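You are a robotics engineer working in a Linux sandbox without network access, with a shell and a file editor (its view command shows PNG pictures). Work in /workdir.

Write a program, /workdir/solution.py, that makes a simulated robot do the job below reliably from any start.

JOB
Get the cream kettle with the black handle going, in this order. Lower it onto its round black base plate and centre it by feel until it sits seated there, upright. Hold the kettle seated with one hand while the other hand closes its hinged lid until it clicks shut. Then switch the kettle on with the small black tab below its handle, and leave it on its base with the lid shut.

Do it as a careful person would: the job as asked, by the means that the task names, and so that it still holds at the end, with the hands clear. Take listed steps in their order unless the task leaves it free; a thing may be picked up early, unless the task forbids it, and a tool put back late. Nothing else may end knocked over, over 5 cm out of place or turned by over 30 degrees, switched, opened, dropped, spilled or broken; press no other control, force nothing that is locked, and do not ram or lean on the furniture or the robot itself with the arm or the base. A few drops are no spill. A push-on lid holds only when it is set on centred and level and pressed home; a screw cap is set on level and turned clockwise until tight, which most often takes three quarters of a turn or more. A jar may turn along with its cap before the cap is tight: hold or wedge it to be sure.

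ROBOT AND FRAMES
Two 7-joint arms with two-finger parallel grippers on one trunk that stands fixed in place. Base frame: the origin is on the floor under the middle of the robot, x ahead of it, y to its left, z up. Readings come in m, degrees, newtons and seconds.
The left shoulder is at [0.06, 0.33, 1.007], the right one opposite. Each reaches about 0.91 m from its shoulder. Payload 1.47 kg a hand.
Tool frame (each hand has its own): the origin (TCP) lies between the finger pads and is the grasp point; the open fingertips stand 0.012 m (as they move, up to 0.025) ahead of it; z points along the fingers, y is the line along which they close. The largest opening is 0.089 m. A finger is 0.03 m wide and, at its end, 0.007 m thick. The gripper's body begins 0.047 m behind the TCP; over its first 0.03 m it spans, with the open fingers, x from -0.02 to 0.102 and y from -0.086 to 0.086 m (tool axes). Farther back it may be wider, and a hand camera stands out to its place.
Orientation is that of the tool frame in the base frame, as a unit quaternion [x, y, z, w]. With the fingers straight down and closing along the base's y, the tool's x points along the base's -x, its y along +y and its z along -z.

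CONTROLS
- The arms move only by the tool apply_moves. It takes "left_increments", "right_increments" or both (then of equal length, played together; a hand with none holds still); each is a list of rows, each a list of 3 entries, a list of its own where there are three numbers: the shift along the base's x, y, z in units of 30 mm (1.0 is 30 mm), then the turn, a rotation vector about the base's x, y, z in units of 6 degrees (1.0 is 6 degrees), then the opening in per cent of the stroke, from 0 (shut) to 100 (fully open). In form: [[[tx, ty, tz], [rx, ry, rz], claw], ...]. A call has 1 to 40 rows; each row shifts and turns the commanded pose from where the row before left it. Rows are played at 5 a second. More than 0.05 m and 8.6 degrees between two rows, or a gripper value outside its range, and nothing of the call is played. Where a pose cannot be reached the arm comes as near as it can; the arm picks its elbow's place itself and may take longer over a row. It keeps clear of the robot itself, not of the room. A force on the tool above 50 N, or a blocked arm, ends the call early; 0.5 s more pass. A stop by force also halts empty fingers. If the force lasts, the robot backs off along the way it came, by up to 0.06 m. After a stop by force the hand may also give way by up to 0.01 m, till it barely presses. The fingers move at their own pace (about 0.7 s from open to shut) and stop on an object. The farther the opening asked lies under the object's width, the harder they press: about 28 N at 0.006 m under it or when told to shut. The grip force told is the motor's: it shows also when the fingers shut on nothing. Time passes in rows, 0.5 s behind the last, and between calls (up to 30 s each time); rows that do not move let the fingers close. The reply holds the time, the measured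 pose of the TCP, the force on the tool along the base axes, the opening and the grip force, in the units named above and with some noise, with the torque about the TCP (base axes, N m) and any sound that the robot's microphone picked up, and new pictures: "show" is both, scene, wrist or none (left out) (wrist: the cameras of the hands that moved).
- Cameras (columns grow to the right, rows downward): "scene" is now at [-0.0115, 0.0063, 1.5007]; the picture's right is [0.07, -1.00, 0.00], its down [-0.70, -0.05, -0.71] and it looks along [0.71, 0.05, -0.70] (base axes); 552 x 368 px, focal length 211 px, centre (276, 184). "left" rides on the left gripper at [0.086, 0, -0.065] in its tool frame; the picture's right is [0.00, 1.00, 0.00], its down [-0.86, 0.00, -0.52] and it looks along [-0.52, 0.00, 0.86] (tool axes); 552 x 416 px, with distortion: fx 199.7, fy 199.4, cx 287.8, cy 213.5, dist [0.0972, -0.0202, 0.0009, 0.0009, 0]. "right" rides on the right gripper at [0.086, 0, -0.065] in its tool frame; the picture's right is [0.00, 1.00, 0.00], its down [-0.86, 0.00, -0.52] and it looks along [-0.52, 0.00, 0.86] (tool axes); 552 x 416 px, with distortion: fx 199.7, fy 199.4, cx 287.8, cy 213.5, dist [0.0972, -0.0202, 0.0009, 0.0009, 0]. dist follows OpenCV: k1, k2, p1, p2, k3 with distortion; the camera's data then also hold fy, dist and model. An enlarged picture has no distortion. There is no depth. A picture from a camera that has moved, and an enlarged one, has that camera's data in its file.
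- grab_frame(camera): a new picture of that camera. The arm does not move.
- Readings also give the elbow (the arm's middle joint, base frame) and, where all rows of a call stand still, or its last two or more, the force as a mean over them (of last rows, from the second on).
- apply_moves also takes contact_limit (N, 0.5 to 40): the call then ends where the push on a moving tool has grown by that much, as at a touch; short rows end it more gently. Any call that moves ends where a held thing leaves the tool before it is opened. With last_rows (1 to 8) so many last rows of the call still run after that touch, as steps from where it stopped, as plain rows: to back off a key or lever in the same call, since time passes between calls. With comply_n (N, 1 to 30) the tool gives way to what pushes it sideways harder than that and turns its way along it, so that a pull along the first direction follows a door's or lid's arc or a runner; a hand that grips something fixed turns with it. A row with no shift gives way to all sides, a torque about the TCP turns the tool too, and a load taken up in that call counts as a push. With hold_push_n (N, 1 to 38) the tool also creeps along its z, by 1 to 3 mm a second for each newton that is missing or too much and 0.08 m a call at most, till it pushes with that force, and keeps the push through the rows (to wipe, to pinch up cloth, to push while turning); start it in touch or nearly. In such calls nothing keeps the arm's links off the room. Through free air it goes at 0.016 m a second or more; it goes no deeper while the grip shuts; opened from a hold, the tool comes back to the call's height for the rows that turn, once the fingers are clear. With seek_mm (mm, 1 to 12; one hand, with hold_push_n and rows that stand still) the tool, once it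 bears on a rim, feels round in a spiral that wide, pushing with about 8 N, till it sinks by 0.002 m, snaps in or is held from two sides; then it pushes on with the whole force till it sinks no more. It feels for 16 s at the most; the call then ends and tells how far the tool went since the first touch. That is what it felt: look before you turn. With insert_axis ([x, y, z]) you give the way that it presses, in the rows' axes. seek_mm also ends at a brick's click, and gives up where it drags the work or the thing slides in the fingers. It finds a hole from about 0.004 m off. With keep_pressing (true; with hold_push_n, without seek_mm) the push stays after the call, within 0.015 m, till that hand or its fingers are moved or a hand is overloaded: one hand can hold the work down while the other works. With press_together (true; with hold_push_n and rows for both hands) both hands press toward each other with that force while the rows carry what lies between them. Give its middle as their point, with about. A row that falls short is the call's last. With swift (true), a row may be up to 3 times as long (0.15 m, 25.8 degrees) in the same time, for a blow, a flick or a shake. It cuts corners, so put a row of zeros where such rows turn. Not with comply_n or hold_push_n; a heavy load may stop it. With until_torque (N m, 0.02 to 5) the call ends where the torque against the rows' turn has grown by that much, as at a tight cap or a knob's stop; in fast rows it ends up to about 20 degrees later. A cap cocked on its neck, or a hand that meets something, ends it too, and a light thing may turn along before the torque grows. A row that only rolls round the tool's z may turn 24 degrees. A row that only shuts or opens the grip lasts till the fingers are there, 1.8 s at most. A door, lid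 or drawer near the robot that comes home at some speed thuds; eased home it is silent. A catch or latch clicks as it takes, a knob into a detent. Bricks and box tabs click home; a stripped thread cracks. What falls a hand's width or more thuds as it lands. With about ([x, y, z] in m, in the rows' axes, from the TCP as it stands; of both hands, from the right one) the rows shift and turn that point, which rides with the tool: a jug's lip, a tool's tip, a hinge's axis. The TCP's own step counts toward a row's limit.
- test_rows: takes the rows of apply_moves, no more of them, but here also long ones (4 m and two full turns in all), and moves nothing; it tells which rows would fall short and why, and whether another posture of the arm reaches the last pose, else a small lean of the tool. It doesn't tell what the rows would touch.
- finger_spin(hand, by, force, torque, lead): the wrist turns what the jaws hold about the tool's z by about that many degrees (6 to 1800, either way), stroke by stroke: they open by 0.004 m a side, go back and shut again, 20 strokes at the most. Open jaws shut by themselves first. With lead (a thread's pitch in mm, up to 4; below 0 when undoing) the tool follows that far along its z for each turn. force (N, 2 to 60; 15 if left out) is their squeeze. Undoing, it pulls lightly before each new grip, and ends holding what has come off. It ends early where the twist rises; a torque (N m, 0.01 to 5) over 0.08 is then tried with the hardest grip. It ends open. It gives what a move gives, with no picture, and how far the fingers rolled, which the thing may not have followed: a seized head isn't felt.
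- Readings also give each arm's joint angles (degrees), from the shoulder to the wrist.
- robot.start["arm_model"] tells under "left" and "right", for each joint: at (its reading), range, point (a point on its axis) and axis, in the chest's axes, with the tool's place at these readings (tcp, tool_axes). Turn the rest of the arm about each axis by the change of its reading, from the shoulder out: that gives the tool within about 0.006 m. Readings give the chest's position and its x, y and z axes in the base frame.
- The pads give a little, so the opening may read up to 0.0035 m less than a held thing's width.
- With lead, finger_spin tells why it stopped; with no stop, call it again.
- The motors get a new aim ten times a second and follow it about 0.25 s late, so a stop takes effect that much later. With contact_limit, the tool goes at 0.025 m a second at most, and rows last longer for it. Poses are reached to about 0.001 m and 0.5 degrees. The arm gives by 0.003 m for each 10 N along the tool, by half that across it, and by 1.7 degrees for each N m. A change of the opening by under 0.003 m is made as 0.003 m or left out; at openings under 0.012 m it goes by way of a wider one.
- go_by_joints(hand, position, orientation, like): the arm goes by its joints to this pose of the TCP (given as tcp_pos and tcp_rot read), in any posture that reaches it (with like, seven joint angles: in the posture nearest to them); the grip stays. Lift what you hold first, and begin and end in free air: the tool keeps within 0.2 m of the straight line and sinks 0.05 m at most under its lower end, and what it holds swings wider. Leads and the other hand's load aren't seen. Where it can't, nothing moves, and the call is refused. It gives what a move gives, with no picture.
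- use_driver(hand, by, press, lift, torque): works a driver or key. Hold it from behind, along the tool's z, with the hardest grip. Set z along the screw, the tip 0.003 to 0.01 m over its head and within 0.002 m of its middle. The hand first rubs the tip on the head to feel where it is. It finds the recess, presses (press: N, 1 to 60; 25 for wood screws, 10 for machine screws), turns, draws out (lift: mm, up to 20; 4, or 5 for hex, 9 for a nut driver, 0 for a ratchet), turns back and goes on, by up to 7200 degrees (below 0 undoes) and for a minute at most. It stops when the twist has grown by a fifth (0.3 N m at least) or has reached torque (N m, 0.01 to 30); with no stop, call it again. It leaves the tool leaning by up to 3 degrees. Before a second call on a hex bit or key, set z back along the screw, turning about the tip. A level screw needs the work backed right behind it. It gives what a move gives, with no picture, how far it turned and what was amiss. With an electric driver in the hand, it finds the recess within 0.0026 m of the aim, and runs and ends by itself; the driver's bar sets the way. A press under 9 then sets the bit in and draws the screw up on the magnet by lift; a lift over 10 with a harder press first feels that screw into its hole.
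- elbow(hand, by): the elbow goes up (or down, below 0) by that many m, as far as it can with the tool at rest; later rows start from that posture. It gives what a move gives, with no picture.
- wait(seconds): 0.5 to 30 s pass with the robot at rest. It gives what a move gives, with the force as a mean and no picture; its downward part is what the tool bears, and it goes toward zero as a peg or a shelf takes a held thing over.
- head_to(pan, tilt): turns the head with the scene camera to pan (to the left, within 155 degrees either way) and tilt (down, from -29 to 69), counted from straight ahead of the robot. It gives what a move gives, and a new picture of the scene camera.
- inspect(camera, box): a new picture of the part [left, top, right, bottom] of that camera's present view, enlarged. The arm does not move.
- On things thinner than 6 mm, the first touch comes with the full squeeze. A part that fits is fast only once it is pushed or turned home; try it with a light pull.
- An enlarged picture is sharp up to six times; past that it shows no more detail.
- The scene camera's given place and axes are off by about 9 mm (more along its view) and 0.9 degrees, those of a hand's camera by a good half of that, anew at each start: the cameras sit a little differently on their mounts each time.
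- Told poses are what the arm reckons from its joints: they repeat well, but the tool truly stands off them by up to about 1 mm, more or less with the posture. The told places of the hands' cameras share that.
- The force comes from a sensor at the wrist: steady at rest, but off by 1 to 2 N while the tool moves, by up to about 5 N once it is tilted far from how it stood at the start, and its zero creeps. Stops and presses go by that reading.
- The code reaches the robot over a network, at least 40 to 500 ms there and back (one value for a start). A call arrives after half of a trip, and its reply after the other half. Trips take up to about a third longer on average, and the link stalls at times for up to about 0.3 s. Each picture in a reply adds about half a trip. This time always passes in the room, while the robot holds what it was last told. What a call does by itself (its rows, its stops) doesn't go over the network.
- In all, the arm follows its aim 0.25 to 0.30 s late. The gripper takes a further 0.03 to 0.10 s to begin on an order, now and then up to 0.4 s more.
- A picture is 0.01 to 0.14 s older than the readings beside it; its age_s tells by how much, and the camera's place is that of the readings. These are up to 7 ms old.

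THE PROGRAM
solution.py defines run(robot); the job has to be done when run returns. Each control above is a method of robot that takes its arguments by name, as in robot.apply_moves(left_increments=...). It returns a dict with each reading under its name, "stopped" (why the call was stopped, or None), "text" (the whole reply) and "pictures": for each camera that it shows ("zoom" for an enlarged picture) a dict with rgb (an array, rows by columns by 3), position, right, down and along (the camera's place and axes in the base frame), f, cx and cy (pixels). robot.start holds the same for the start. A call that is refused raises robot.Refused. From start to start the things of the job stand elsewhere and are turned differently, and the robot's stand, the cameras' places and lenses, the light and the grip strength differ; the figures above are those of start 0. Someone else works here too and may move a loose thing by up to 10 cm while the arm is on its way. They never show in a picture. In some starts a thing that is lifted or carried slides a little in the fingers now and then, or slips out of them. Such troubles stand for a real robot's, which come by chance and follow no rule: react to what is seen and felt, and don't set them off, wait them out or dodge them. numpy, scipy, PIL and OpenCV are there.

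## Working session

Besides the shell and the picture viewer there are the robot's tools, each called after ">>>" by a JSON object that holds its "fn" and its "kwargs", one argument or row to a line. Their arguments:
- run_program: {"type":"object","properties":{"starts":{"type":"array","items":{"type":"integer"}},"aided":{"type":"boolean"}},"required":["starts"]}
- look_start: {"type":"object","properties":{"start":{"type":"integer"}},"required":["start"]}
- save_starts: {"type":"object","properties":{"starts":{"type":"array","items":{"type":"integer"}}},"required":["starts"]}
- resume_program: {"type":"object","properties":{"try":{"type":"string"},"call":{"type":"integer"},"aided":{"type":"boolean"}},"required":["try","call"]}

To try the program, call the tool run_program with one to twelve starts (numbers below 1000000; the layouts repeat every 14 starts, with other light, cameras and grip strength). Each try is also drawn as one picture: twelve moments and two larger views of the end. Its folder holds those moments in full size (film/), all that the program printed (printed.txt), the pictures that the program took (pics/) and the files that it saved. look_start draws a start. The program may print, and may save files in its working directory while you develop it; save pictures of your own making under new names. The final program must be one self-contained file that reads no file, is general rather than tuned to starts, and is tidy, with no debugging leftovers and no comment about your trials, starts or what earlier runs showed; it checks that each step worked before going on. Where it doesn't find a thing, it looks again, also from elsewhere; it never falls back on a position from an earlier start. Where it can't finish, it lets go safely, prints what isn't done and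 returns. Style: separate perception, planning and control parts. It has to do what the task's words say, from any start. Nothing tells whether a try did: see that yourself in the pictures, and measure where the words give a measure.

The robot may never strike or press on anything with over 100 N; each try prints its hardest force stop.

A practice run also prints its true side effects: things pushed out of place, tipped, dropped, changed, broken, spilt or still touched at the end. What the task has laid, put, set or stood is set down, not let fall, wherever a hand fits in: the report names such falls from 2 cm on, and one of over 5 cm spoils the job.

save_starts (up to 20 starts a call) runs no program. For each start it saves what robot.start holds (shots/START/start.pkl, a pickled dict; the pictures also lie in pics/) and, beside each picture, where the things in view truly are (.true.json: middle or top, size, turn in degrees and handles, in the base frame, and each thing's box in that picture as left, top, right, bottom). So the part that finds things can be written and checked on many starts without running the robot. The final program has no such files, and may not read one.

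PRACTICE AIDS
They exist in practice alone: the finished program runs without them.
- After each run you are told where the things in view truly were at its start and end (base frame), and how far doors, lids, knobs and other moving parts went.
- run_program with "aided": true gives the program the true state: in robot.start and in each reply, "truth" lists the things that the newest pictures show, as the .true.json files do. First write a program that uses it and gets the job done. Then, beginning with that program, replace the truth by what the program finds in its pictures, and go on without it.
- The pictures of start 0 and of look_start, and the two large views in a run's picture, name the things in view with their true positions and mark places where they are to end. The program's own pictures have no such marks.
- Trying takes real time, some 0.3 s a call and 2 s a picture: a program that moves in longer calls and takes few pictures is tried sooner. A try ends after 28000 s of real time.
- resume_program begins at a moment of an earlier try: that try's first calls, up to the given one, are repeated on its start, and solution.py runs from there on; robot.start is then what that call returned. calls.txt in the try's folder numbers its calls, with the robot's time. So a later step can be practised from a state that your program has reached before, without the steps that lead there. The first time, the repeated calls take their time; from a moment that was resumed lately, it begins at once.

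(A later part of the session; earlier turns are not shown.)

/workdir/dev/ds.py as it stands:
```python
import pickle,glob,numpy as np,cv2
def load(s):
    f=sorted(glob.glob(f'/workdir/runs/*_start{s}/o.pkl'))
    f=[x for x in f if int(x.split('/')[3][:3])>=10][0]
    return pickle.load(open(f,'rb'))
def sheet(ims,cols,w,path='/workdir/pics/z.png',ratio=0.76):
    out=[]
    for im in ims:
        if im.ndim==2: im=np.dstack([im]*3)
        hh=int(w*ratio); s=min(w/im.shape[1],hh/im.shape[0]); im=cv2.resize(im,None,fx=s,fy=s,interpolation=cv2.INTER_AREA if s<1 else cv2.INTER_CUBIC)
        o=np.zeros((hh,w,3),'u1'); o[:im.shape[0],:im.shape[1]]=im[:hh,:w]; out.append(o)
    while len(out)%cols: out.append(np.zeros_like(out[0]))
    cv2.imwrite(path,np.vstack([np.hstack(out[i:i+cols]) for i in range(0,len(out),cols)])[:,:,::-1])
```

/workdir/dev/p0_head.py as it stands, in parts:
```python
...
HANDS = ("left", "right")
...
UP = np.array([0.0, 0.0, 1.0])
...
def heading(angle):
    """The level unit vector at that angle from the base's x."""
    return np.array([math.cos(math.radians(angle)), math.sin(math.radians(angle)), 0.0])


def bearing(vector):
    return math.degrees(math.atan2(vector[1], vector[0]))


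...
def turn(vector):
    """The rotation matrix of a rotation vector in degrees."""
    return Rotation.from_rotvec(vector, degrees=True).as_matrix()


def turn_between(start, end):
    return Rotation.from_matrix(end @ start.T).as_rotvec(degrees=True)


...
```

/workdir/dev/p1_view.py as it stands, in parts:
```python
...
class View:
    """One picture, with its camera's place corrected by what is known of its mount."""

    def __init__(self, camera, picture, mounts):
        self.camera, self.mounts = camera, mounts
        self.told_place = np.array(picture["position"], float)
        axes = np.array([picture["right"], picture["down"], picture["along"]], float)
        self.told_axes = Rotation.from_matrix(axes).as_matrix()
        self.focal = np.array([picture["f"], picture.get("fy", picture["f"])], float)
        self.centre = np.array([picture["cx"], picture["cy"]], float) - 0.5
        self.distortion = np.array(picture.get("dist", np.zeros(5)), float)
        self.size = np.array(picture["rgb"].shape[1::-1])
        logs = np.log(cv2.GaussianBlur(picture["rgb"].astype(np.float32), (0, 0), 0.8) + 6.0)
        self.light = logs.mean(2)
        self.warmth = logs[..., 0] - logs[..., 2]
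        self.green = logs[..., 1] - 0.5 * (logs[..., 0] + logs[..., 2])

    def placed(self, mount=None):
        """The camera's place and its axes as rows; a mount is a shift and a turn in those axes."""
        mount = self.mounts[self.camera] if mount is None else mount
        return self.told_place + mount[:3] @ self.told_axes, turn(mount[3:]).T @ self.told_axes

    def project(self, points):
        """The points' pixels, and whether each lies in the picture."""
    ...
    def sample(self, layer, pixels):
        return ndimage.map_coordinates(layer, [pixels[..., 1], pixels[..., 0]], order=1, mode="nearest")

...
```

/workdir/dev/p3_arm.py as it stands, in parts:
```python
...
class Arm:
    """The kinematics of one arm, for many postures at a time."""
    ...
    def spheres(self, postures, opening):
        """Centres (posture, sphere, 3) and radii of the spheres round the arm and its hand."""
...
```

View /workdir/pics/z.png

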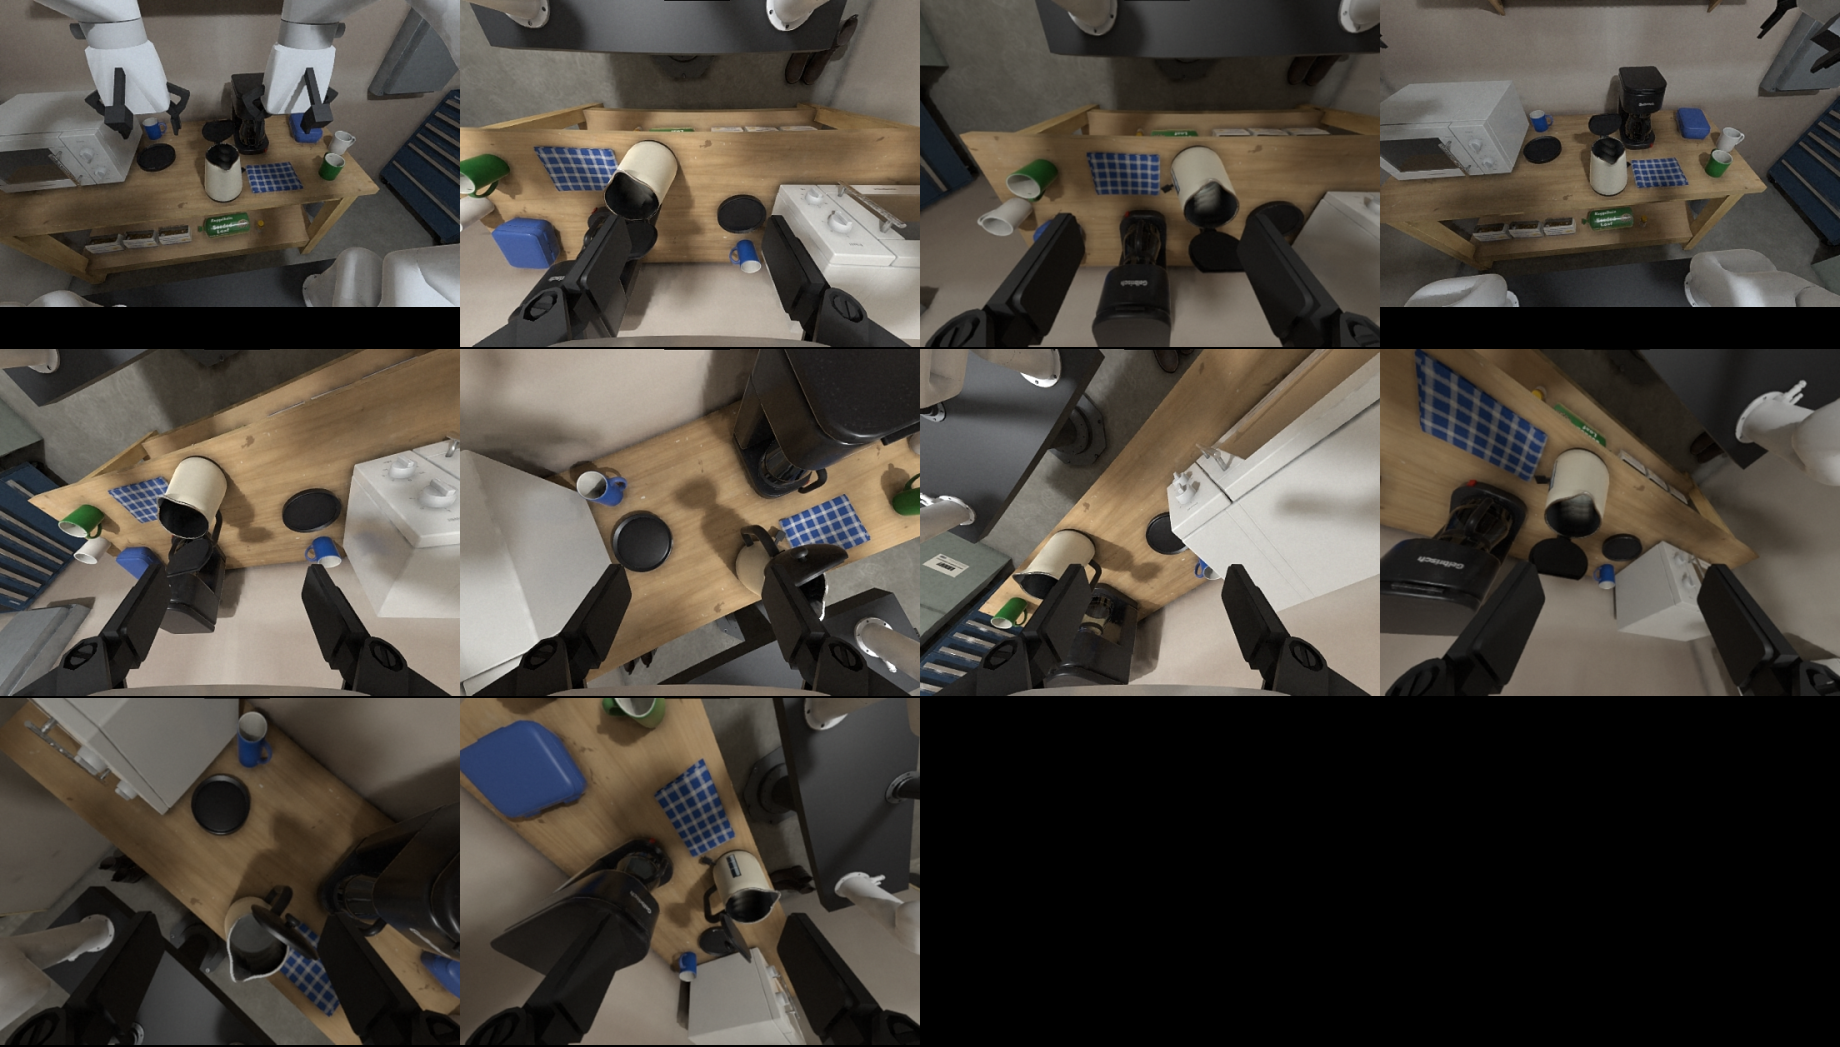

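```bash
cd /workdir/dev; cat > t4.py <<'E'
from ds import *
import sys
ims=[]
for s in sys.argv[2:]:
    D=load(int(s))
    ims+=[x['pic']['rgb'] for x in D['data'] if sys.argv[1] in x['kind']]
sheet(ims,4,480)
E
python3 t4.py _kettle 3 9
```

```text
(no output)
```

View /workdir/pics/z.png

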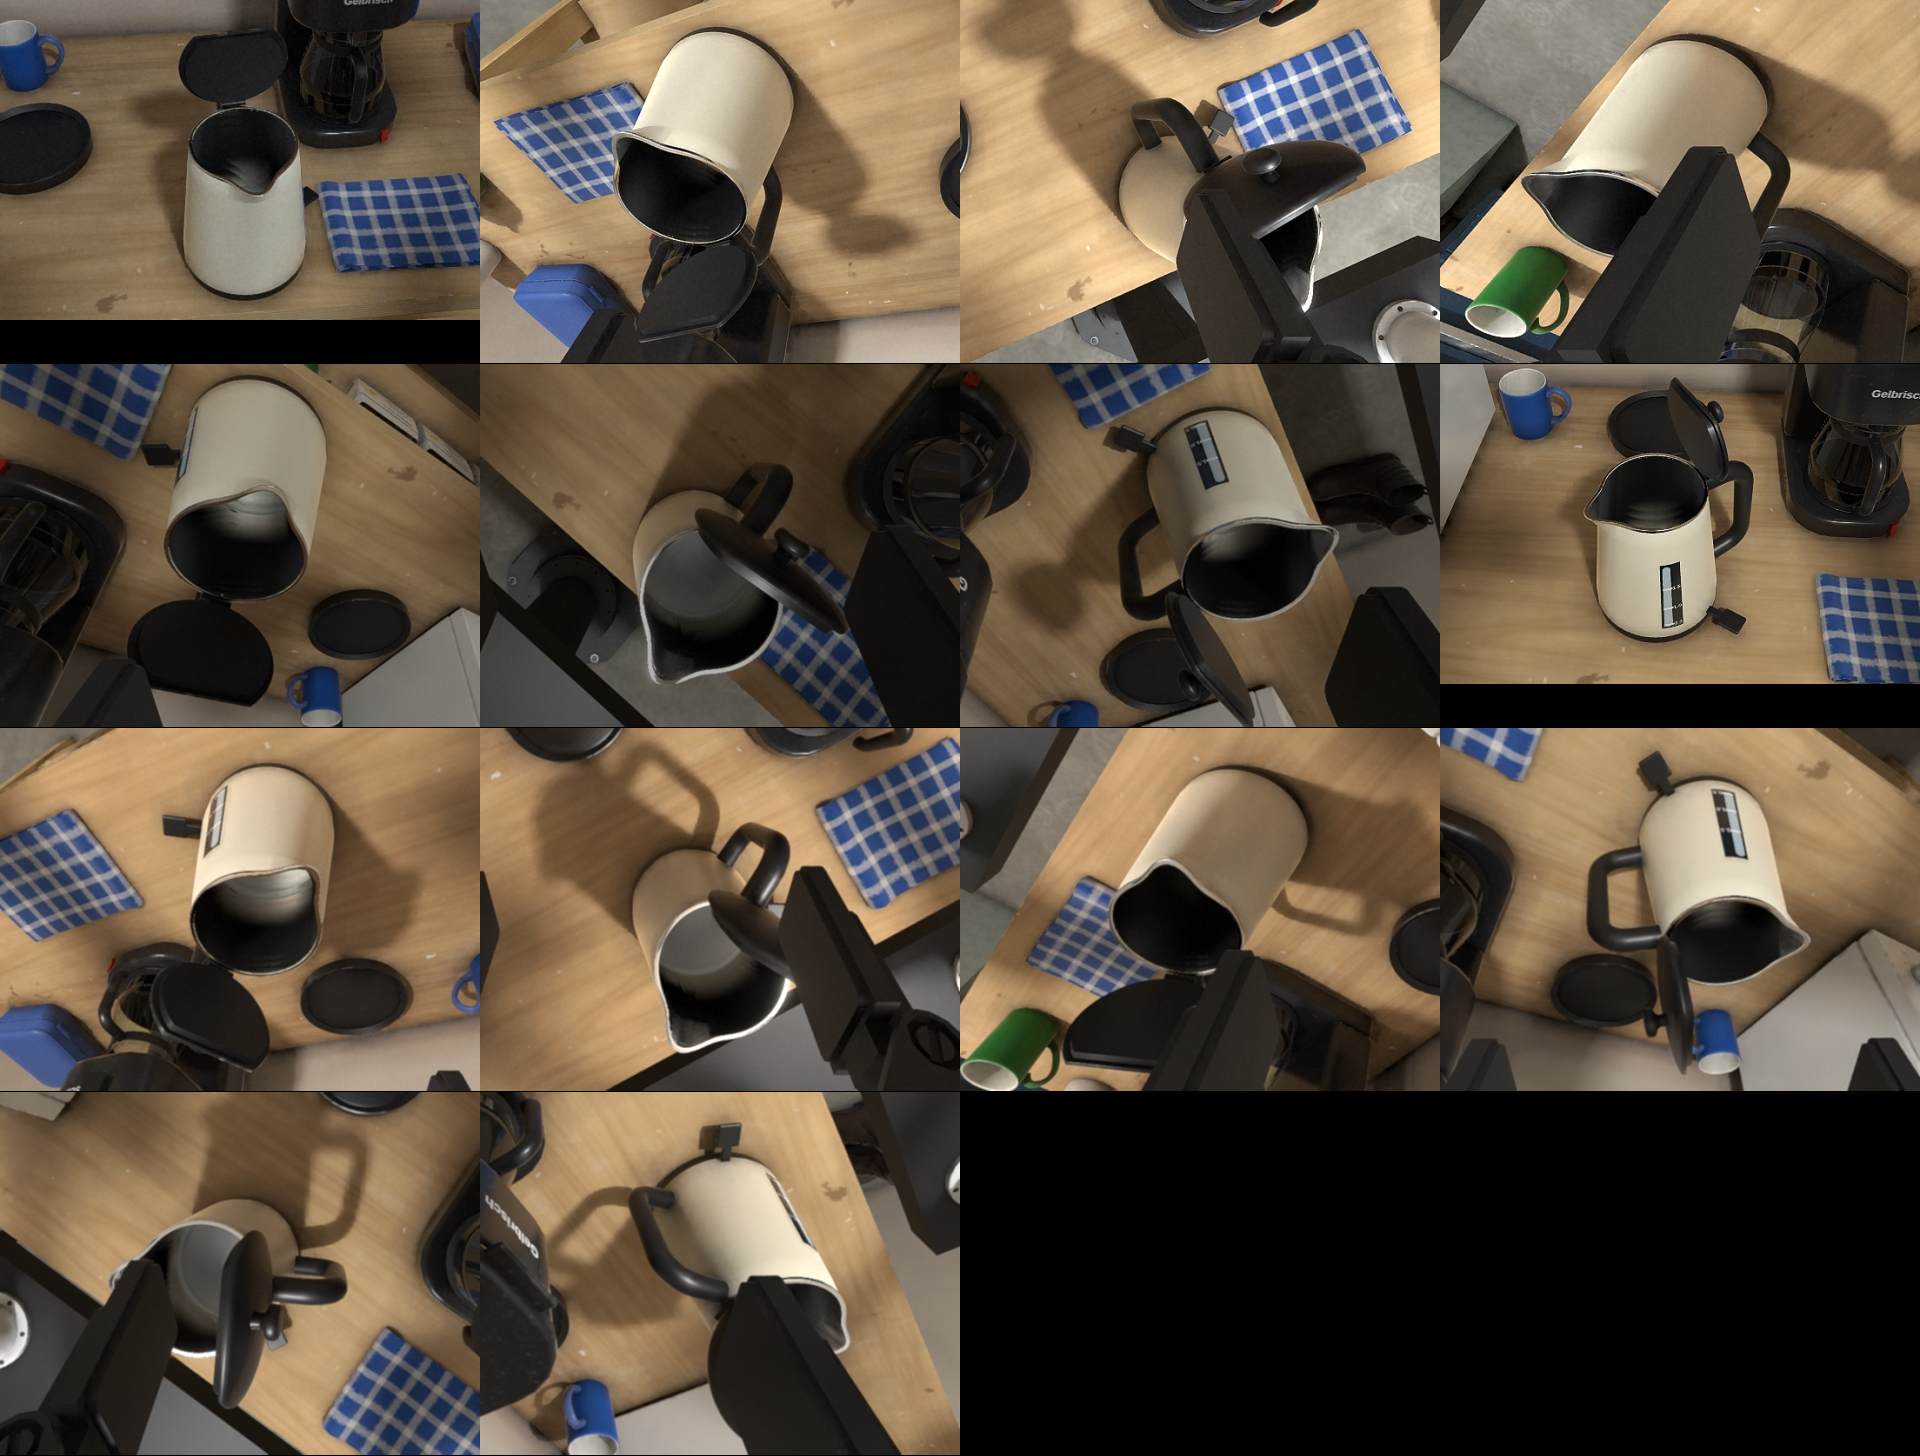

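```bash
cd /workdir; python3 - <<'E'
import json,glob
for s in range(14):
    T=json.load(open(glob.glob(f'shots/{s}/pics/*scene*.true.json')[0]))
    T=T if isinstance(T,list) else T.get('things',T)
    d={t['name']:t for t in T}
    print(s,d['kettle']['size'],d.get('kettle lid',{}).get('now'),d.get('kettle switch',{}).get('now'))
print(d['kettle lid']); print(d['kettle switch'])
E
grep -n -i "thud\|heard" runs/008_start4/printed.txt | head; cat runs/008_start4/printed.txt | head -30 | cut -c1-200
```

```text
0 [0.219, 0.156, 0.196] 82.0 0.0
1 [0.219, 0.156, 0.196] 82.0 0.0
2 [0.219, 0.156, 0.196] 82.0 0.0
3 [0.219, 0.156, 0.196] 82.0 0.0
4 [0.219, 0.156, 0.196] 82.0 0.0
5 [0.219, 0.156, 0.196] 82.0 0.0
6 [0.219, 0.156, 0.196] 82.0 0.0
7 [0.219, 0.156, 0.196] 82.0 0.0
8 [0.219, 0.156, 0.196] 82.0 0.0
9 [0.219, 0.156, 0.196] 82.0 0.0
10 [0.219, 0.156, 0.196] 82.0 0.0
11 [0.219, 0.156, 0.196] 82.0 None
12 [0.219, 0.156, 0.196] 82.0 0.0
13 [0.219, 0.156, 0.196] 82.0 0.0
{'name': 'kettle lid', 'centre': [0.452, -0.005, 1.116], 'handles': [[0.46, -0.025, 1.136]], 'moves': 'turns', 'axis': [0.91, 0.42, 0.0], 'pivot': [0.455, -0.013, 1.059], 'now': 82.0, 'shut_open': [0.0, 82.0], 'box': [235, 95, 265, 144]}
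{'name': 'kettle switch', 'centre': [0.365, -0.048, 0.882], 'handles': [[0.362, -0.052, 0.886]], 'moves': 'turns', 'axis': [0.82, -0.58, 0.0], 'pivot': [0.387, -0.016, 0.882], 'now': 0.0, 'shut_open': [0.0, 14.0], 'box': [264, 201, 282, 213]}
28:1.1043 1.1117 [0.79, 0.99, 9.67] ['heard']
33:heard: click
46:heard: click, click, click, click
52:heard: click, click, click, click
 t 1.8 p [0.4199, 0.2492, 1.1204] F [0.0, -0.4, 0.2] T [0.04, 0.02, 0.02] open 0.0888 0.0 q [47.6, -39.9, -21.4, 129.2, -24.0, 71.9, -147.1]
start t 16.3 p [0.4849, -0.0636, 1.1657] F [0.5, 0.2, 0.1] T [-0.02, 0.06, 0.0] open 0.0 14.9 q [-5.6, -34.4, 36.0, 136.4, 22.1, 18.8, -2.1]
88 [0.04, 0.62, 0.22] None []
     [0.492, 0.017, 0.958] -84.0 tilt 0 lid 82.0 sw 0.0
82 [0.96, 0.39, 0.11] None []
     [0.492, 0.017, 0.958] -84.0 tilt 0 lid 82.0 sw 0.0
76 [0.7, 0.37, 0.35] None []
     [0.492, 0.017, 0.958] -84.0 tilt 0 lid 79.8 sw 0.0
70 [0.36, 0.5, -0.22] None []
     [0.492, 0.017, 0.958] -84.0 tilt 0 lid 2.9 sw 0.0
60 [0.78, 0.61, -0.02] None []
     [0.492, 0.017, 0.958] -84.0 tilt 0 lid 2.9 sw 0.0
50 [0.64, 0.61, 0.06] None []
     [0.492, 0.017, 0.958] -84.0 tilt 0 lid 2.9 sw 0.0
40 [0.25, 0.26, 0.2] None []
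     [0.492, 0.017, 0.958] -84.0 tilt 0 lid 2.9 sw 0.0
30 [0.77, 0.37, 0.15] None []
     [0.492, 0.017, 0.958] -84.0 tilt 0 lid 2.9 sw 0.0
20 [0.71, 0.3, 0.09] None []
     [0.492, 0.017, 0.958] -84.0 tilt 0 lid 2.9 sw 0.0
1.1183 1.1185 [0.22, 0.45, -0.07] []
1.1163 1.1163 [0.35, 0.46, 0.03] []
1.1143 1.1154 [0.62, 0.83, 1.94] []
1.1123 1.115 [0.38, 0.22, 4.29] []
1.1103 1.1149 [0.32, 1.13, 5.63] []
1.1083 1.1144 [-0.24, 0.57, 8.21] []
1.1063 1.1141 [-0.64, 0.0, 10.29] []
1.1043 1.1117 [0.79, 0.99, 9.67] ['heard']
ow a turn about the tool's z of: [190.0, -240.0]
chest position: [-0.0002, 0.0, 1.0069]
```

```bash
cd /workdir/dev; cat > t5.py <<'E'
from ds import *
for f in ('p0_head','p1_view'): exec(open(f+'.py').read())
# check pixel-centre convention between whole and zoom pictures
for s in (3,9):
    D=load(s); mounts={c:np.zeros(6) for c in('left','right','scene')}
    for x in D['data']:
        v=View(x['cam'],x['pic'],mounts)
        if '_' not in x['kind']: whole=v; continue
        H,W=v.light.shape; yy,xx=np.mgrid[:H,:W]
        pl,ax=v.placed(); rays=np.dstack([(xx-v.centre[0])/v.focal[0],(yy-v.centre[1])/v.focal[1],np.ones((H,W))])@ax
        w=whole.at(whole.light,pl+rays).astype('f4'); z=cv2.GaussianBlur(v.light,(0,0),2.0)
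        sh,r=cv2.phaseCorrelate(w-w.mean(),z-z.mean(),cv2.createHanningWindow((W,H),cv2.CV_32F))
        M=np.eye(2,3,dtype='f4')
        try: _,M=cv2.findTransformECC(w,z,M,cv2.MOTION_TRANSLATION)
        except Exception as e: pass
        k=v.focal[0]/whole.focal[0]
        print(s,x['cam'],x['kind'],'zoom %.1f'%k,'shift in whole px',(M[:,2]/k).round(2),'dplace',np.abs(v.told_place-whole.told_place).max().round(4),'ax',np.abs(v.told_axes-whole.told_axes).max().round(3), x['pic']['cx'].__round__(1),x['pic']['cy'].__round__(1))
E
python3 t5.py
```

```text
3 scene S_kettle zoom 3.1 shift in whole px [0.07 0.03] dplace 0.0 ax 0.0 286.9 184.0
3 scene S_base zoom 5.8 shift in whole px [-0.02  0.04] dplace 0.0 ax 0.0 746.2 216.1
3 left C_kettle zoom 2.5 shift in whole px [ 0.02 -0.31] dplace 0.0001 ax 0.0 400.4 245.2
3 left C_base zoom 4.7 shift in whole px [ 0.03 -0.13] dplace 0.0001 ax 0.0 -103.6 289.1
3 left B_kettle zoom 2.3 shift in whole px [-0.09 -0.34] dplace 0.0002 ax 0.0 86.4 118.6
3 left B_base zoom 4.2 shift in whole px [-0.24 -0.3 ] dplace 0.0003 ax 0.001 558.2 137.8
3 left A_kettle zoom 3.2 shift in whole px [-0.03 -0.26] dplace 0.0001 ax 0.0 619.1 32.9
3 left A_base zoom 5.0 shift in whole px [ 0.13 -0.16] dplace 0.0001 ax 0.0 216.0 166.8
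3 right C_kettle zoom 2.4 shift in whole px [-0.02 -0.16] dplace 0.0001 ax 0.001 406.8 240.0
3 right C_base zoom 6.2 shift in whole px [ 0.18 -0.13] dplace 0.0002 ax 0.001 262.4 40.1
3 right B_kettle zoom 2.3 shift in whole px [ 0.08 -0.14] dplace 0.0002 ax 0.0 217.1 89.2
3 right B_base zoom 4.5 shift in whole px [-0.03 -0.22] dplace 0.0002 ax 0.0 372.9 567.2
3 right A_kettle zoom 2.8 shift in whole px [-0.17 -0.15] dplace 0.0001 ax 0.0 170.9 137.5
3 right A_base zoom 6.6 shift in whole px [-0.12  0.14] dplace 0.0001 ax 0.0 132.4 -295.0
9 scene S_kettle zoom 2.9 shift in whole px [ 0.03 -0.05] dplace 0.0 ax 0.0 271.6 149.0
9 scene S_base zoom 6.2 shift in whole px [ 0.09 -0.06] dplace 0.0 ax 0.0 307.2 330.6
9 left C_kettle zoom 2.3 shift in whole px [ 0.01 -0.35] dplace 0.0007 ax 0.002 304.1 283.1
9 left C_base zoom 5.5 shift in whole px [ 0.07 -0.09] dplace 0.001 ax 0.003 41.9 140.5
9 left B_kettle zoom 2.3 shift in whole px [-0.17 -0.33] dplace 0.0002 ax 0.001 172.4 48.8
9 left B_base zoom 4.4 shift in whole px [-0.14 -0.22] dplace 0.0002 ax 0.001 427.3 380.1
9 left A_kettle zoom 2.9 shift in whole px [-0.27 -0.53] dplace 0.0004 ax 0.001 554.5 118.0
9 left A_base zoom 5.7 shift in whole px [-0.26 -0.32] dplace 0.0004 ax 0.001 263.6 -66.0
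9 right C_kettle zoom 2.5 shift in whole px [ 0.1  -0.15] dplace 0.0 ax 0.0 261.5 252.2
9 right C_base zoom 5.9 shift in whole px [-0.11 -0.37] dplace 0.0001 ax 0.0 464.6 74.0
9 right B_kettle zoom 2.3 shift in whole px [-0.01 -0.19] dplace 0.0 ax 0.0 357.3 96.2
9 right B_base zoom 4.5 shift in whole px [-0.13 -0.23] dplace 0.0 ax 0.0 161.1 490.2
9 right A_kettle zoom 2.9 shift in whole px [-0.14 -0.19] dplace 0.0001 ax 0.001 33.0 86.8
9 right A_base zoom 6.1 shift in whole px [-0.09 -0.11] dplace 0.0001 ax 0.001 293.0 -167.7
```

```bash
cd /workdir/dev; cat > t6.py <<'E'
from ds import *
import sys
for f in ('p0_head','p1_view'): exec(open(f+'.py').read())
cal=pickle.load(open('cal.pkl','rb'))
def circ(r,z,a0=0,a1=360,n=90): return np.array([r*heading(a)+UP*z for a in np.linspace(a0,a1,n)])
ims=[]
for s,cam,kind in ((9,'right','C'),(9,'right','A'),(9,'scene','S'),(3,'right','A'),(8,'scene','S'),(0,'scene','S')):
    D=load(s); h,m=cal[s]; k=D['truth']['kettle']; psi=k['yaw']; ax=np.array(k['centre'])-0.0315*heading(psi); ax[2]=0.86
    x=[x for x in D['data'] if x['cam']==cam and x['kind']==kind+'_kettle'][0]; v=View(cam,x['pic'],m)
    im=cv2.resize((255*(x['pic']['rgb']/255.)**0.7).astype('u1'),None,fx=1.6,fy=1.6,interpolation=cv2.INTER_CUBIC)
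    hd=np.array([(0.068,0,0.178),(0.11,0,0.178),(0.127,0,0.16),(0.127,0,0.05),(0.11,0,0.033),(0.075,0,0.033)])
    hd=np.vstack([np.linspace(a,b,8) for a,b in zip(hd,hd[1:])])
    for P,c in ((circ(0.078,0.02),(255,0,0)),(circ(0.076,0.0),(0,255,0)),(circ(0.061,0.196),(255,0,255)),(hd,(0,255,255)),(np.array([r*heading(-60)+UP*0.026 for r in (0.1,0.125)]),(255,255,0)),(np.array([(0.078-(z-0.02)*0.09)*heading(-100)+UP*z for z in np.arange(0.04,0.17,0.02)]),(255,255,0))):
        px,_=v.project(ax+P@turn(UP*psi).T)
        for p in px: cv2.circle(im,tuple(((p+.5)*1.6-.5).round().astype(int).tolist()),1,c,-1)
    c=v.project(ax+UP*0.14)[0]*1.6; x0=int(np.clip(c[0]-300,0,im.shape[1]-600)); ims.append(im[:,x0:x0+600])
sheet(ims,3,600,ratio=1.05)
E
python3 t6.py
```

```text
(no output)
```

View /workdir/pics/z.png

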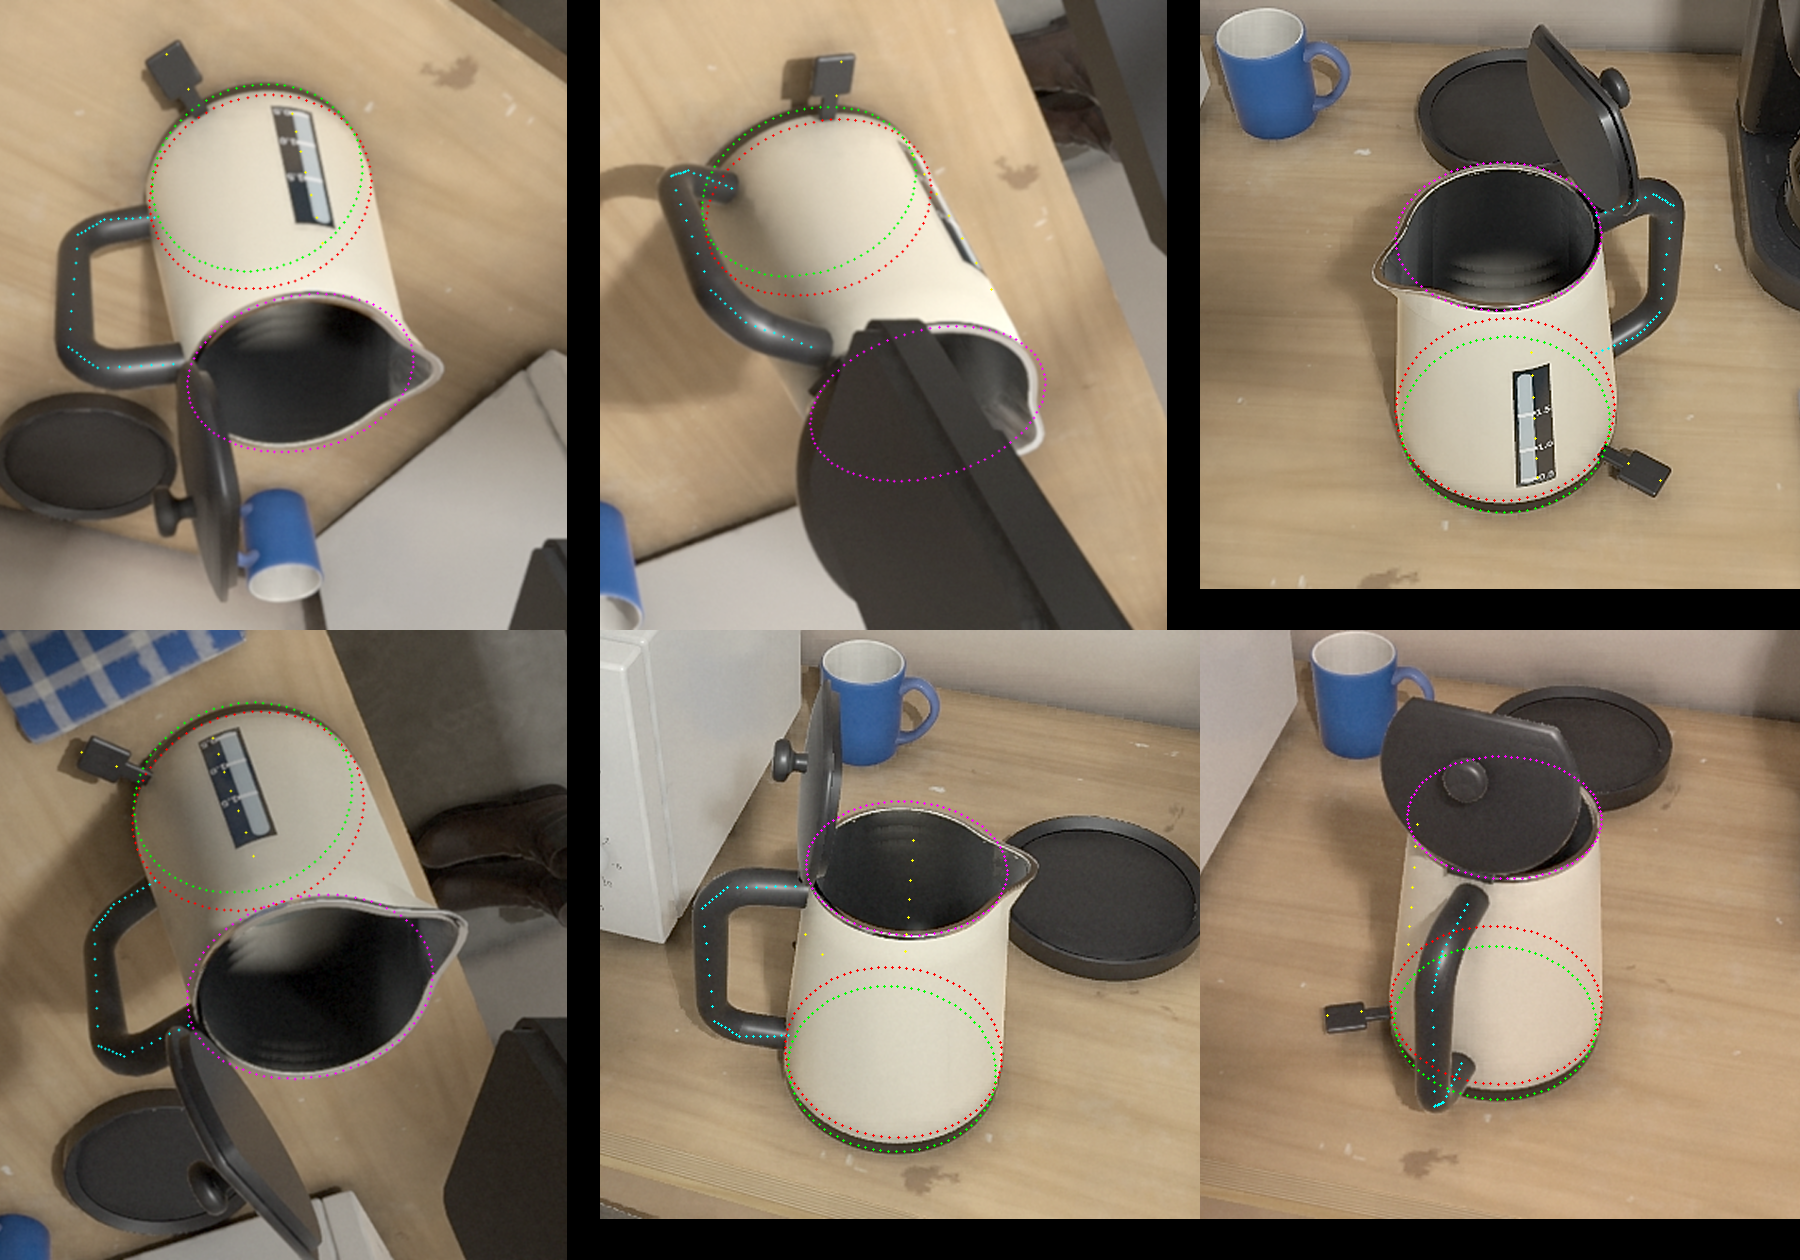

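```bash
cd /workdir/dev; cat > p2_things.py <<'E'


# ======================================================================================
# Perception: the kettle and its base
# ======================================================================================

# The kettle's frame starts at the middle of its foot: x toward the handle, z up.
SKIRT = (0.078, 0.016)
RIM = (0.0595, 0.195)
SPOUT = (0.022, 0.003, 20.0)
HANDLE_LINE = np.array([(0.072, 0.178), (0.108, 0.176), (0.127, 0.156), (0.125, 0.056), (0.108, 0.036),
                        (0.08, 0.034)])
HANDLE_RADIUS = 0.012
GAUGE = (-100.0, 0.011, 0.035, 0.125)
TAB_BEARING = -60.0
TAB = (0.098, 0.125, 0.011, 0.022)
HINGE = np.array([0.061, 0.0, 0.199])
LID_OPEN, LID_RADIUS, LID_LENGTH = 82.0, 0.062, 0.112
KNOB = (0.078, 0.026)
BASE_RADIUS, BASE_HEIGHT, BASE_FLOOR = 0.0895, 0.023, 0.017
SIDEWAYS = np.array([0.0, 1.0, 0.0])


def unit(vectors):
    return vectors / np.linalg.norm(vectors, axis=-1, keepdims=True)


def ring(angles):
    return np.column_stack([np.cos(np.radians(angles)), np.sin(np.radians(angles)), 0.0 * angles])


def wall_radius(height):
    return np.interp(height, (0.035, RIM[1]), (SKIRT[0], RIM[0] + 0.002))


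def lid_point(angle, along, above):
    """A point that swings with the lid, in the kettle's frame."""
    return HINGE + turn(SIDEWAYS * angle) @ [-along, 0.0, above]


def handle_line(count):
    corners = np.insert(HANDLE_LINE, 1, 0.0, axis=1)
    length = np.r_[0.0, np.cumsum(np.linalg.norm(np.diff(corners, axis=0), axis=1))]
    return np.column_stack([np.interp(np.linspace(0.0, length[-1], count), length, c) for c in corners.T])


def tube_outline(line, radius, eye, side):
    """One side of a tube as the eye sees it: points, tangents and the way out of the tube."""
    along = unit(np.gradient(line, axis=0))
    out = side * unit(np.cross(along, line - eye))
    return line + radius * out, along, out


def straight_edge(start, end, toward_light, count):
    return (np.linspace(start, end, count), np.tile(unit(end - start), (count, 1)),
            np.tile(toward_light, (count, 1)))


@dataclass(frozen=True)
class Thing:
    place: np.ndarray
    frame: np.ndarray = field(default_factory=lambda: np.eye(3))

    def point(self, local):
        return self.place + np.asarray(local) @ self.frame.T

    def local(self, points):
        return (points - self.place) @ self.frame

    def moved(self, change):
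        """The thing shifted by change[:3] and turned by change[3:] about its own origin."""
        return replace(self, place=self.place + change[:3], frame=turn(change[3:]) @ self.frame)

    def hides(self, points, eye):
        steps = np.geomspace(0.006, 0.3, 24)[:, None, None]
        return (self.distance(points + steps * unit(eye - points)) < -0.0015).any(0)

    def edges(self, eye):
        """The dark parts' borders that the eye sees: points, tangents and the way to the light side."""
        points, along, out = (np.vstack(part) for part in zip(*self.outline(self.local(eye))))
        points = self.point(points)
        seen = ~self.hides(points, eye)
        return points[seen], along[seen] @ self.frame.T, out[seen] @ self.frame.T


@dataclass(frozen=True)
class Kettle(Thing):
    lid_open: bool = True

    @property
    def yaw(self):
        return bearing(self.frame[:, 0])

    @property
    def tilt(self):
        return math.degrees(math.acos(min(1.0, self.frame[2, 2])))

    def parts_distance(self, points):
        """Signed distances from the body, the handle, the lid and the switch tab."""
        local = self.local(points)
        x, y, z = np.moveaxis(local, -1, 0)
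        radius = np.hypot(x, y)
        spout = np.linalg.norm(local - [-0.06, 0.0, 0.178], axis=-1) - 0.022
        body = np.minimum(spout, box_distance(radius - wall_radius(z), np.abs(z - 0.098) - 0.098))
        inside_loop = np.stack([x - 0.107, np.abs(z - 0.106) - 0.051])
        handle = np.hypot(box_distance(*inside_loop) - 0.02, y) - HANDLE_RADIUS
        handle = np.where(x > 0.05, handle, 1.0)
        swung = (local - HINGE) @ turn(SIDEWAYS * LID_OPEN * self.lid_open)
        disc = box_distance(np.hypot(swung[..., 0] + LID_RADIUS, y) - LID_RADIUS,
                            -swung[..., 0] - LID_LENGTH, np.abs(swung[..., 2] - 0.002) - 0.007)
        knob = np.linalg.norm(swung - [-KNOB[0], 0.0, KNOB[1] - 0.01], axis=-1) - 0.012
        flat = np.abs(local @ turn(UP * TAB_BEARING) - [0.1, 0.0, TAB[3]])
        tab = box_distance(flat[..., 0] - 0.025, flat[..., 1] - TAB[2], flat[..., 2] - 0.004)
        return {"body": body, "handle": handle, "lid": np.minimum(disc, knob), "tab": tab}

    def distance(self, points, without=()):
        return np.min([d for part, d in self.parts_distance(points).items() if part not in without], axis=0)

    def outline(self, eye):
        angles = np.arange(-180.0, 180.0, 6.0)
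        out = ring(angles)
        facing = out[out @ eye > SKIRT[0] * 1.15]
        yield facing * SKIRT[0] + UP * SKIRT[1], np.cross(UP, facing), np.tile(UP, (len(facing), 1))
        lip = np.exp(-((180.0 - np.abs(angles)) / SPOUT[2]) ** 2)[:, None]
        rim = out * (RIM[0] + SPOUT[0] * lip) + UP * (RIM[1] + SPOUT[1] * lip)
        if eye[2] > RIM[1] + 0.03:
            points, along, away = tube_outline(rim, -0.0015, eye, -1.0)
            yield points[4:-4], along[4:-4], away[4:-4]
        for side in (1.0, -1.0):
            yield tube_outline(handle_line(24), HANDLE_RADIUS, eye, side)
            out, across = heading(GAUGE[0]), side * heading(GAUGE[0] + 90.0)
            if unit(eye - out * SKIRT[0]) @ out > 0.3:
                ends = [out * wall_radius(z) + across * GAUGE[1] + UP * z for z in GAUGE[2:]]
                yield straight_edge(*ends, across, 6)
            out, across = heading(TAB_BEARING), side * heading(TAB_BEARING + 90.0)
            level = UP * (TAB[3] - 0.003 * np.sign(eye @ across))
            yield straight_edge(*(out * r + across * TAB[2] + level for r in TAB[:2]), across, 5)
        if self.lid_open:
            lid = (ring(np.arange(-130.0, 131.0, 13.0)) * LID_RADIUS - [LID_RADIUS, 0.0, -0.001])
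            lid = HINGE + lid @ turn(SIDEWAYS * LID_OPEN).T
            side = np.sign((eye - HINGE) @ turn(SIDEWAYS * LID_OPEN)[:, 2])
            points, along, away = tube_outline(lid, 0.003, eye, -side)
            clear = np.abs(points[:, 1]) > 0.04
            yield points[clear], along[clear], away[clear]


@dataclass(frozen=True)
class Base(Thing):

    def distance(self, points):
        x, y, z = np.moveaxis(self.local(points), -1, 0)
        return box_distance(np.hypot(x, y) - BASE_RADIUS, np.abs(z - BASE_HEIGHT / 2) - BASE_HEIGHT / 2)

    def outline(self, eye):
        out = ring(np.arange(0.0, 360.0, 5.0))
        height = np.where(out @ eye > BASE_RADIUS, 0.001, BASE_HEIGHT - 0.001)
        yield out * BASE_RADIUS + UP * height[:, None], np.cross(UP, out), out


def box_distance(*beyond):
    """A shape's signed distance, from how far a point lies beyond each of its faces."""
    beyond = np.stack(beyond)
    return np.linalg.norm(np.maximum(beyond, 0.0), axis=0) + np.minimum(beyond.max(0), 0.0)


def seen_edges(thing, view, others):
    """A thing's edges in a picture: points, pixels, normals to the light side, pixels per metre."""
    eye, axes = view.placed()
    points, along, out = thing.edges(eye)
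    pixels, seen = view.project(points)
    for blocker in (*others, *view.blockers):
        seen &= ~blocker.hides(points, eye)
    normals = unit((view.project(points + 1e-3 * along)[0] - pixels)[:, ::-1] * [1.0, -1.0] + 1e-9)
    normals *= np.sign(((view.project(points + 1e-3 * out)[0] - pixels) * normals).sum(1))[:, None]
    scale = view.focal[0] / np.maximum((points - eye) @ axes[2], 0.02)
    return points[seen], pixels[seen], normals[seen], scale[seen]


def measure_edges(thing, view, others, reach):
    """Looks across each edge for a step from dark to light; adds its offset (pixels) and contrast."""
    points, pixels, normals, scale = seen_edges(thing, view, others)
    steps = np.linspace(-1.0, 1.0, 33)
    offsets = steps * np.maximum(reach * scale, 3.0)[:, None]

    def light(offsets):
        return view.sample(view.light, pixels[:, None] + offsets[..., None] * normals[:, None])

    width = np.maximum(1.0, offsets[:, 1:2] - offsets[:, :1])
    before, after = light(offsets - width), light(offsets + width)
    rise = (np.exp(0.7 * after) - np.exp(0.7 * before)) * (1.0 - 0.4 * steps ** 2)
    rows, peak = np.arange(len(points)), np.clip(rise.argmax(1), 1, len(steps) - 2)
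    low, top, high = (rise[rows, peak + k] for k in (-1, 0, 1))
    between = np.clip(0.5 * (high - low) / np.maximum(2 * top - low - high, 1e-6), -1.0, 1.0)
    offset = offsets[rows, peak] + between * (offsets[:, 1] - offsets[:, 0])
    contrast = np.diff(light(offset[:, None] + np.array([-2.0, 2.0]) * width), axis=1)[:, 0]
    return points, pixels + offset[:, None] * normals, normals, scale, offset, contrast


def fit(thing, views, spread, others=(), reaches=(0.012, 0.008, 0.005, 0.003)):
    """Moves a thing onto its edges in the pictures, by about spread (3 shifts, 3 turns) at most."""
    first, spread, values = thing, np.array(spread), np.zeros(6)
    for reach in reaches:
        marks = []
        for view in views:
            points, pixels, normals, scale, _, contrast = measure_edges(thing, view, others, reach)
            weight = np.clip(contrast - 0.25, 0.0, 0.5) * 2 / (0.25 * reach * scale + 0.5)
            marks.append((view, thing.local(points), pixels, normals * weight[:, None]))

        def misfit(values):
            trial = first.moved(values * spread)
            misses = np.concatenate([((view.project(trial.point(local))[0] - pixels) * normals).sum(1)
                                     for view, local, pixels, normals in marks])
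            return np.r_[np.sign(misses) * np.sqrt(np.log1p(misses ** 2)), values]

        values = least_squares(misfit, values, diff_step=None, max_nfev=8).x
        thing = first.moved(values * spread)
    return thing


def support(thing, views, others=()):
    """How many of a thing's edges the pictures show in their places, and what share that is."""
    found = []
    for view in views:
        *_, scale, offset, contrast = measure_edges(thing, view, others, 0.005)
        found.extend((contrast > 0.35) & (np.abs(offset) < 0.002 * scale + 0.8))
    return sum(found), sum(found) / max(len(found), 1)
E
python3 - <<'E'
import re
s=open('/workdir/dev/p1_view.py').read()
s=s.replace('''    def __init__(self, camera, picture, mounts):
        self.camera, self.mounts = camera, mounts
''','''    def __init__(self, camera, picture, mounts, blockers=()):
        self.camera, self.mounts, self.blockers = camera, mounts, blockers
''')
open('/workdir/dev/p1_view.py','w').write(s)
E
cat > dl.py <<'E'
from ds import *
import time,sys
np.set_printoptions(precision=2,suppress=True,linewidth=170)
for f in ('p0_head','p1_view','p2_things','p3_arm'): exec(open(f+'.py').read())
cal=pickle.load(open('cal.pkl','rb'))
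@dataclass(frozen=True)
class Balls:
    centres: np.ndarray
    radii: np.ndarray
    def hides(self, points, eye):
        far=np.linalg.norm(self.centres-eye,axis=1)>self.radii+0.02
        c=self.centres[far]-eye; ray=points-eye; L=np.linalg.norm(ray,axis=1,keepdims=True); ray=ray/L
        t=np.clip(ray@c.T,0,L)
        return (np.linalg.norm(t[...,None]*ray[:,None]-c,axis=2)<self.radii[far]).any(1)
def scene(s):
    D=load(s); h,m=cal[s]; arms={a:Arm(D['start'],a) for a in HANDS}; views=[]; read=D['start']
    for x in D['data']:
        if 'left_joint angles' in x['read']: read=x['read']
        bl=[]
        for a in HANDS:
            c,r=arms[a].spheres(np.array(read[a+'_joint angles']),0.089); bl.append(Balls(c[0],r))
        v=View(x['cam'],x['pic'],m,bl); v.kind=x['kind']; v.rgb=x['pic']['rgb']; views.append(v)
    k=D['truth']['kettle']; psi=k['yaw']; ax=np.array(k['centre'])-0.0315*heading(psi); ax[2]=0.86
    b=np.array(D['truth']['kettle base']['top']); b[2]=0.86
    return views,Kettle(ax,turn(UP*psi)),Base(b),h
def draw(v,things,reach=0.004):
    im=(255*(v.rgb/255.)**0.7).astype('u1').copy()
    for t in things:
        p,px,n,sc,off,con=measure_edges(t,v,[o for o in things if o is not t],reach)
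        for a,nn,o,c,k in zip(px,n,off,con,sc):
            a=a-o*nn; col=(0,255,0) if c>0.35 and abs(o)<0.002*k+0.8 else (255,0,0)
            cv2.line(im,tuple(a.round().astype(int).tolist()),tuple((a+4*nn).round().astype(int).tolist()),col,1)
    return im
E
cat > t7.py <<'E'
exec(open('dl.py').read())
ims=[]
for s in (0,1,3,8,9,11):
    V,K,B,h=scene(s); t=time.time()
    vk=[v for v in V if 'kettle' in v.kind]; vb=[v for v in V if 'base' in v.kind]
    k=fit(K,vk,[.02,.02,.02,3,3,10]); b=fit(B,vb,[.02,.02,.02,0,0,0],[k])
    print(s,'h %.4f'%h,'kettle',(k.place-K.place)*1000,turn_between(K.frame,k.frame),support(k,vk),'base',(b.place-B.place)*1000,support(b,vb,[k]),round(time.time()-t,1))
    if s in(9,): ims+=[draw(v,[k,b]) for v in vk]+[draw(v,[k,b]) for v in vb[:2]]
sheet(ims,3,552)
E
python3 t7.py
```

```text
0 h 0.8592 kettle [-2.34  1.39 -1.81] [ 0.65  0.86 -0.85] (np.int64(437), np.float64(0.665144596651446)) base [-1.64 -0.33 -0.83] (np.int64(295), np.float64(0.6133056133056133)) 0.3
1 h 0.8605 kettle [ 0.77  0.63 -1.74] [-0.11 -0.76 -0.17] (np.int64(515), np.float64(0.6577266922094508)) base [-1.24  2.87 -0.81] (np.int64(343), np.float64(0.7072164948453609)) 0.4
3 h 0.8612 kettle [-0.71  1.8  -0.33] [ 0.42 -0.82 -0.22] (np.int64(548), np.float64(0.729693741677763)) base [-1.69  0.38  1.84] (np.int64(326), np.float64(0.6468253968253969)) 0.4
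8 h 0.8585 kettle [-0.46  2.14 -3.39] [ 0.87  0.23 -0.65] (np.int64(460), np.float64(0.696969696969697)) base [-0.19 -0.   -1.8 ] (np.int64(315), np.float64(0.6673728813559322)) 0.3
9 h 0.8589 kettle [ 1.84 -0.4  -3.27] [ 0.14 -0.62  0.16] (np.int64(561), np.float64(0.7238709677419355)) base [ 1.04 -0.57 -1.06] (np.int64(247), np.float64(0.49498997995991983)) 0.3
11 h 0.8608 kettle [ 1.63 -0.19 -2.3 ] [ 0.47 -0.05  0.11] (np.int64(508), np.float64(0.6987620357634112)) base [ 0.29 -1.31  1.26] (np.int64(350), np.float64(0.7056451612903226)) 0.3
```

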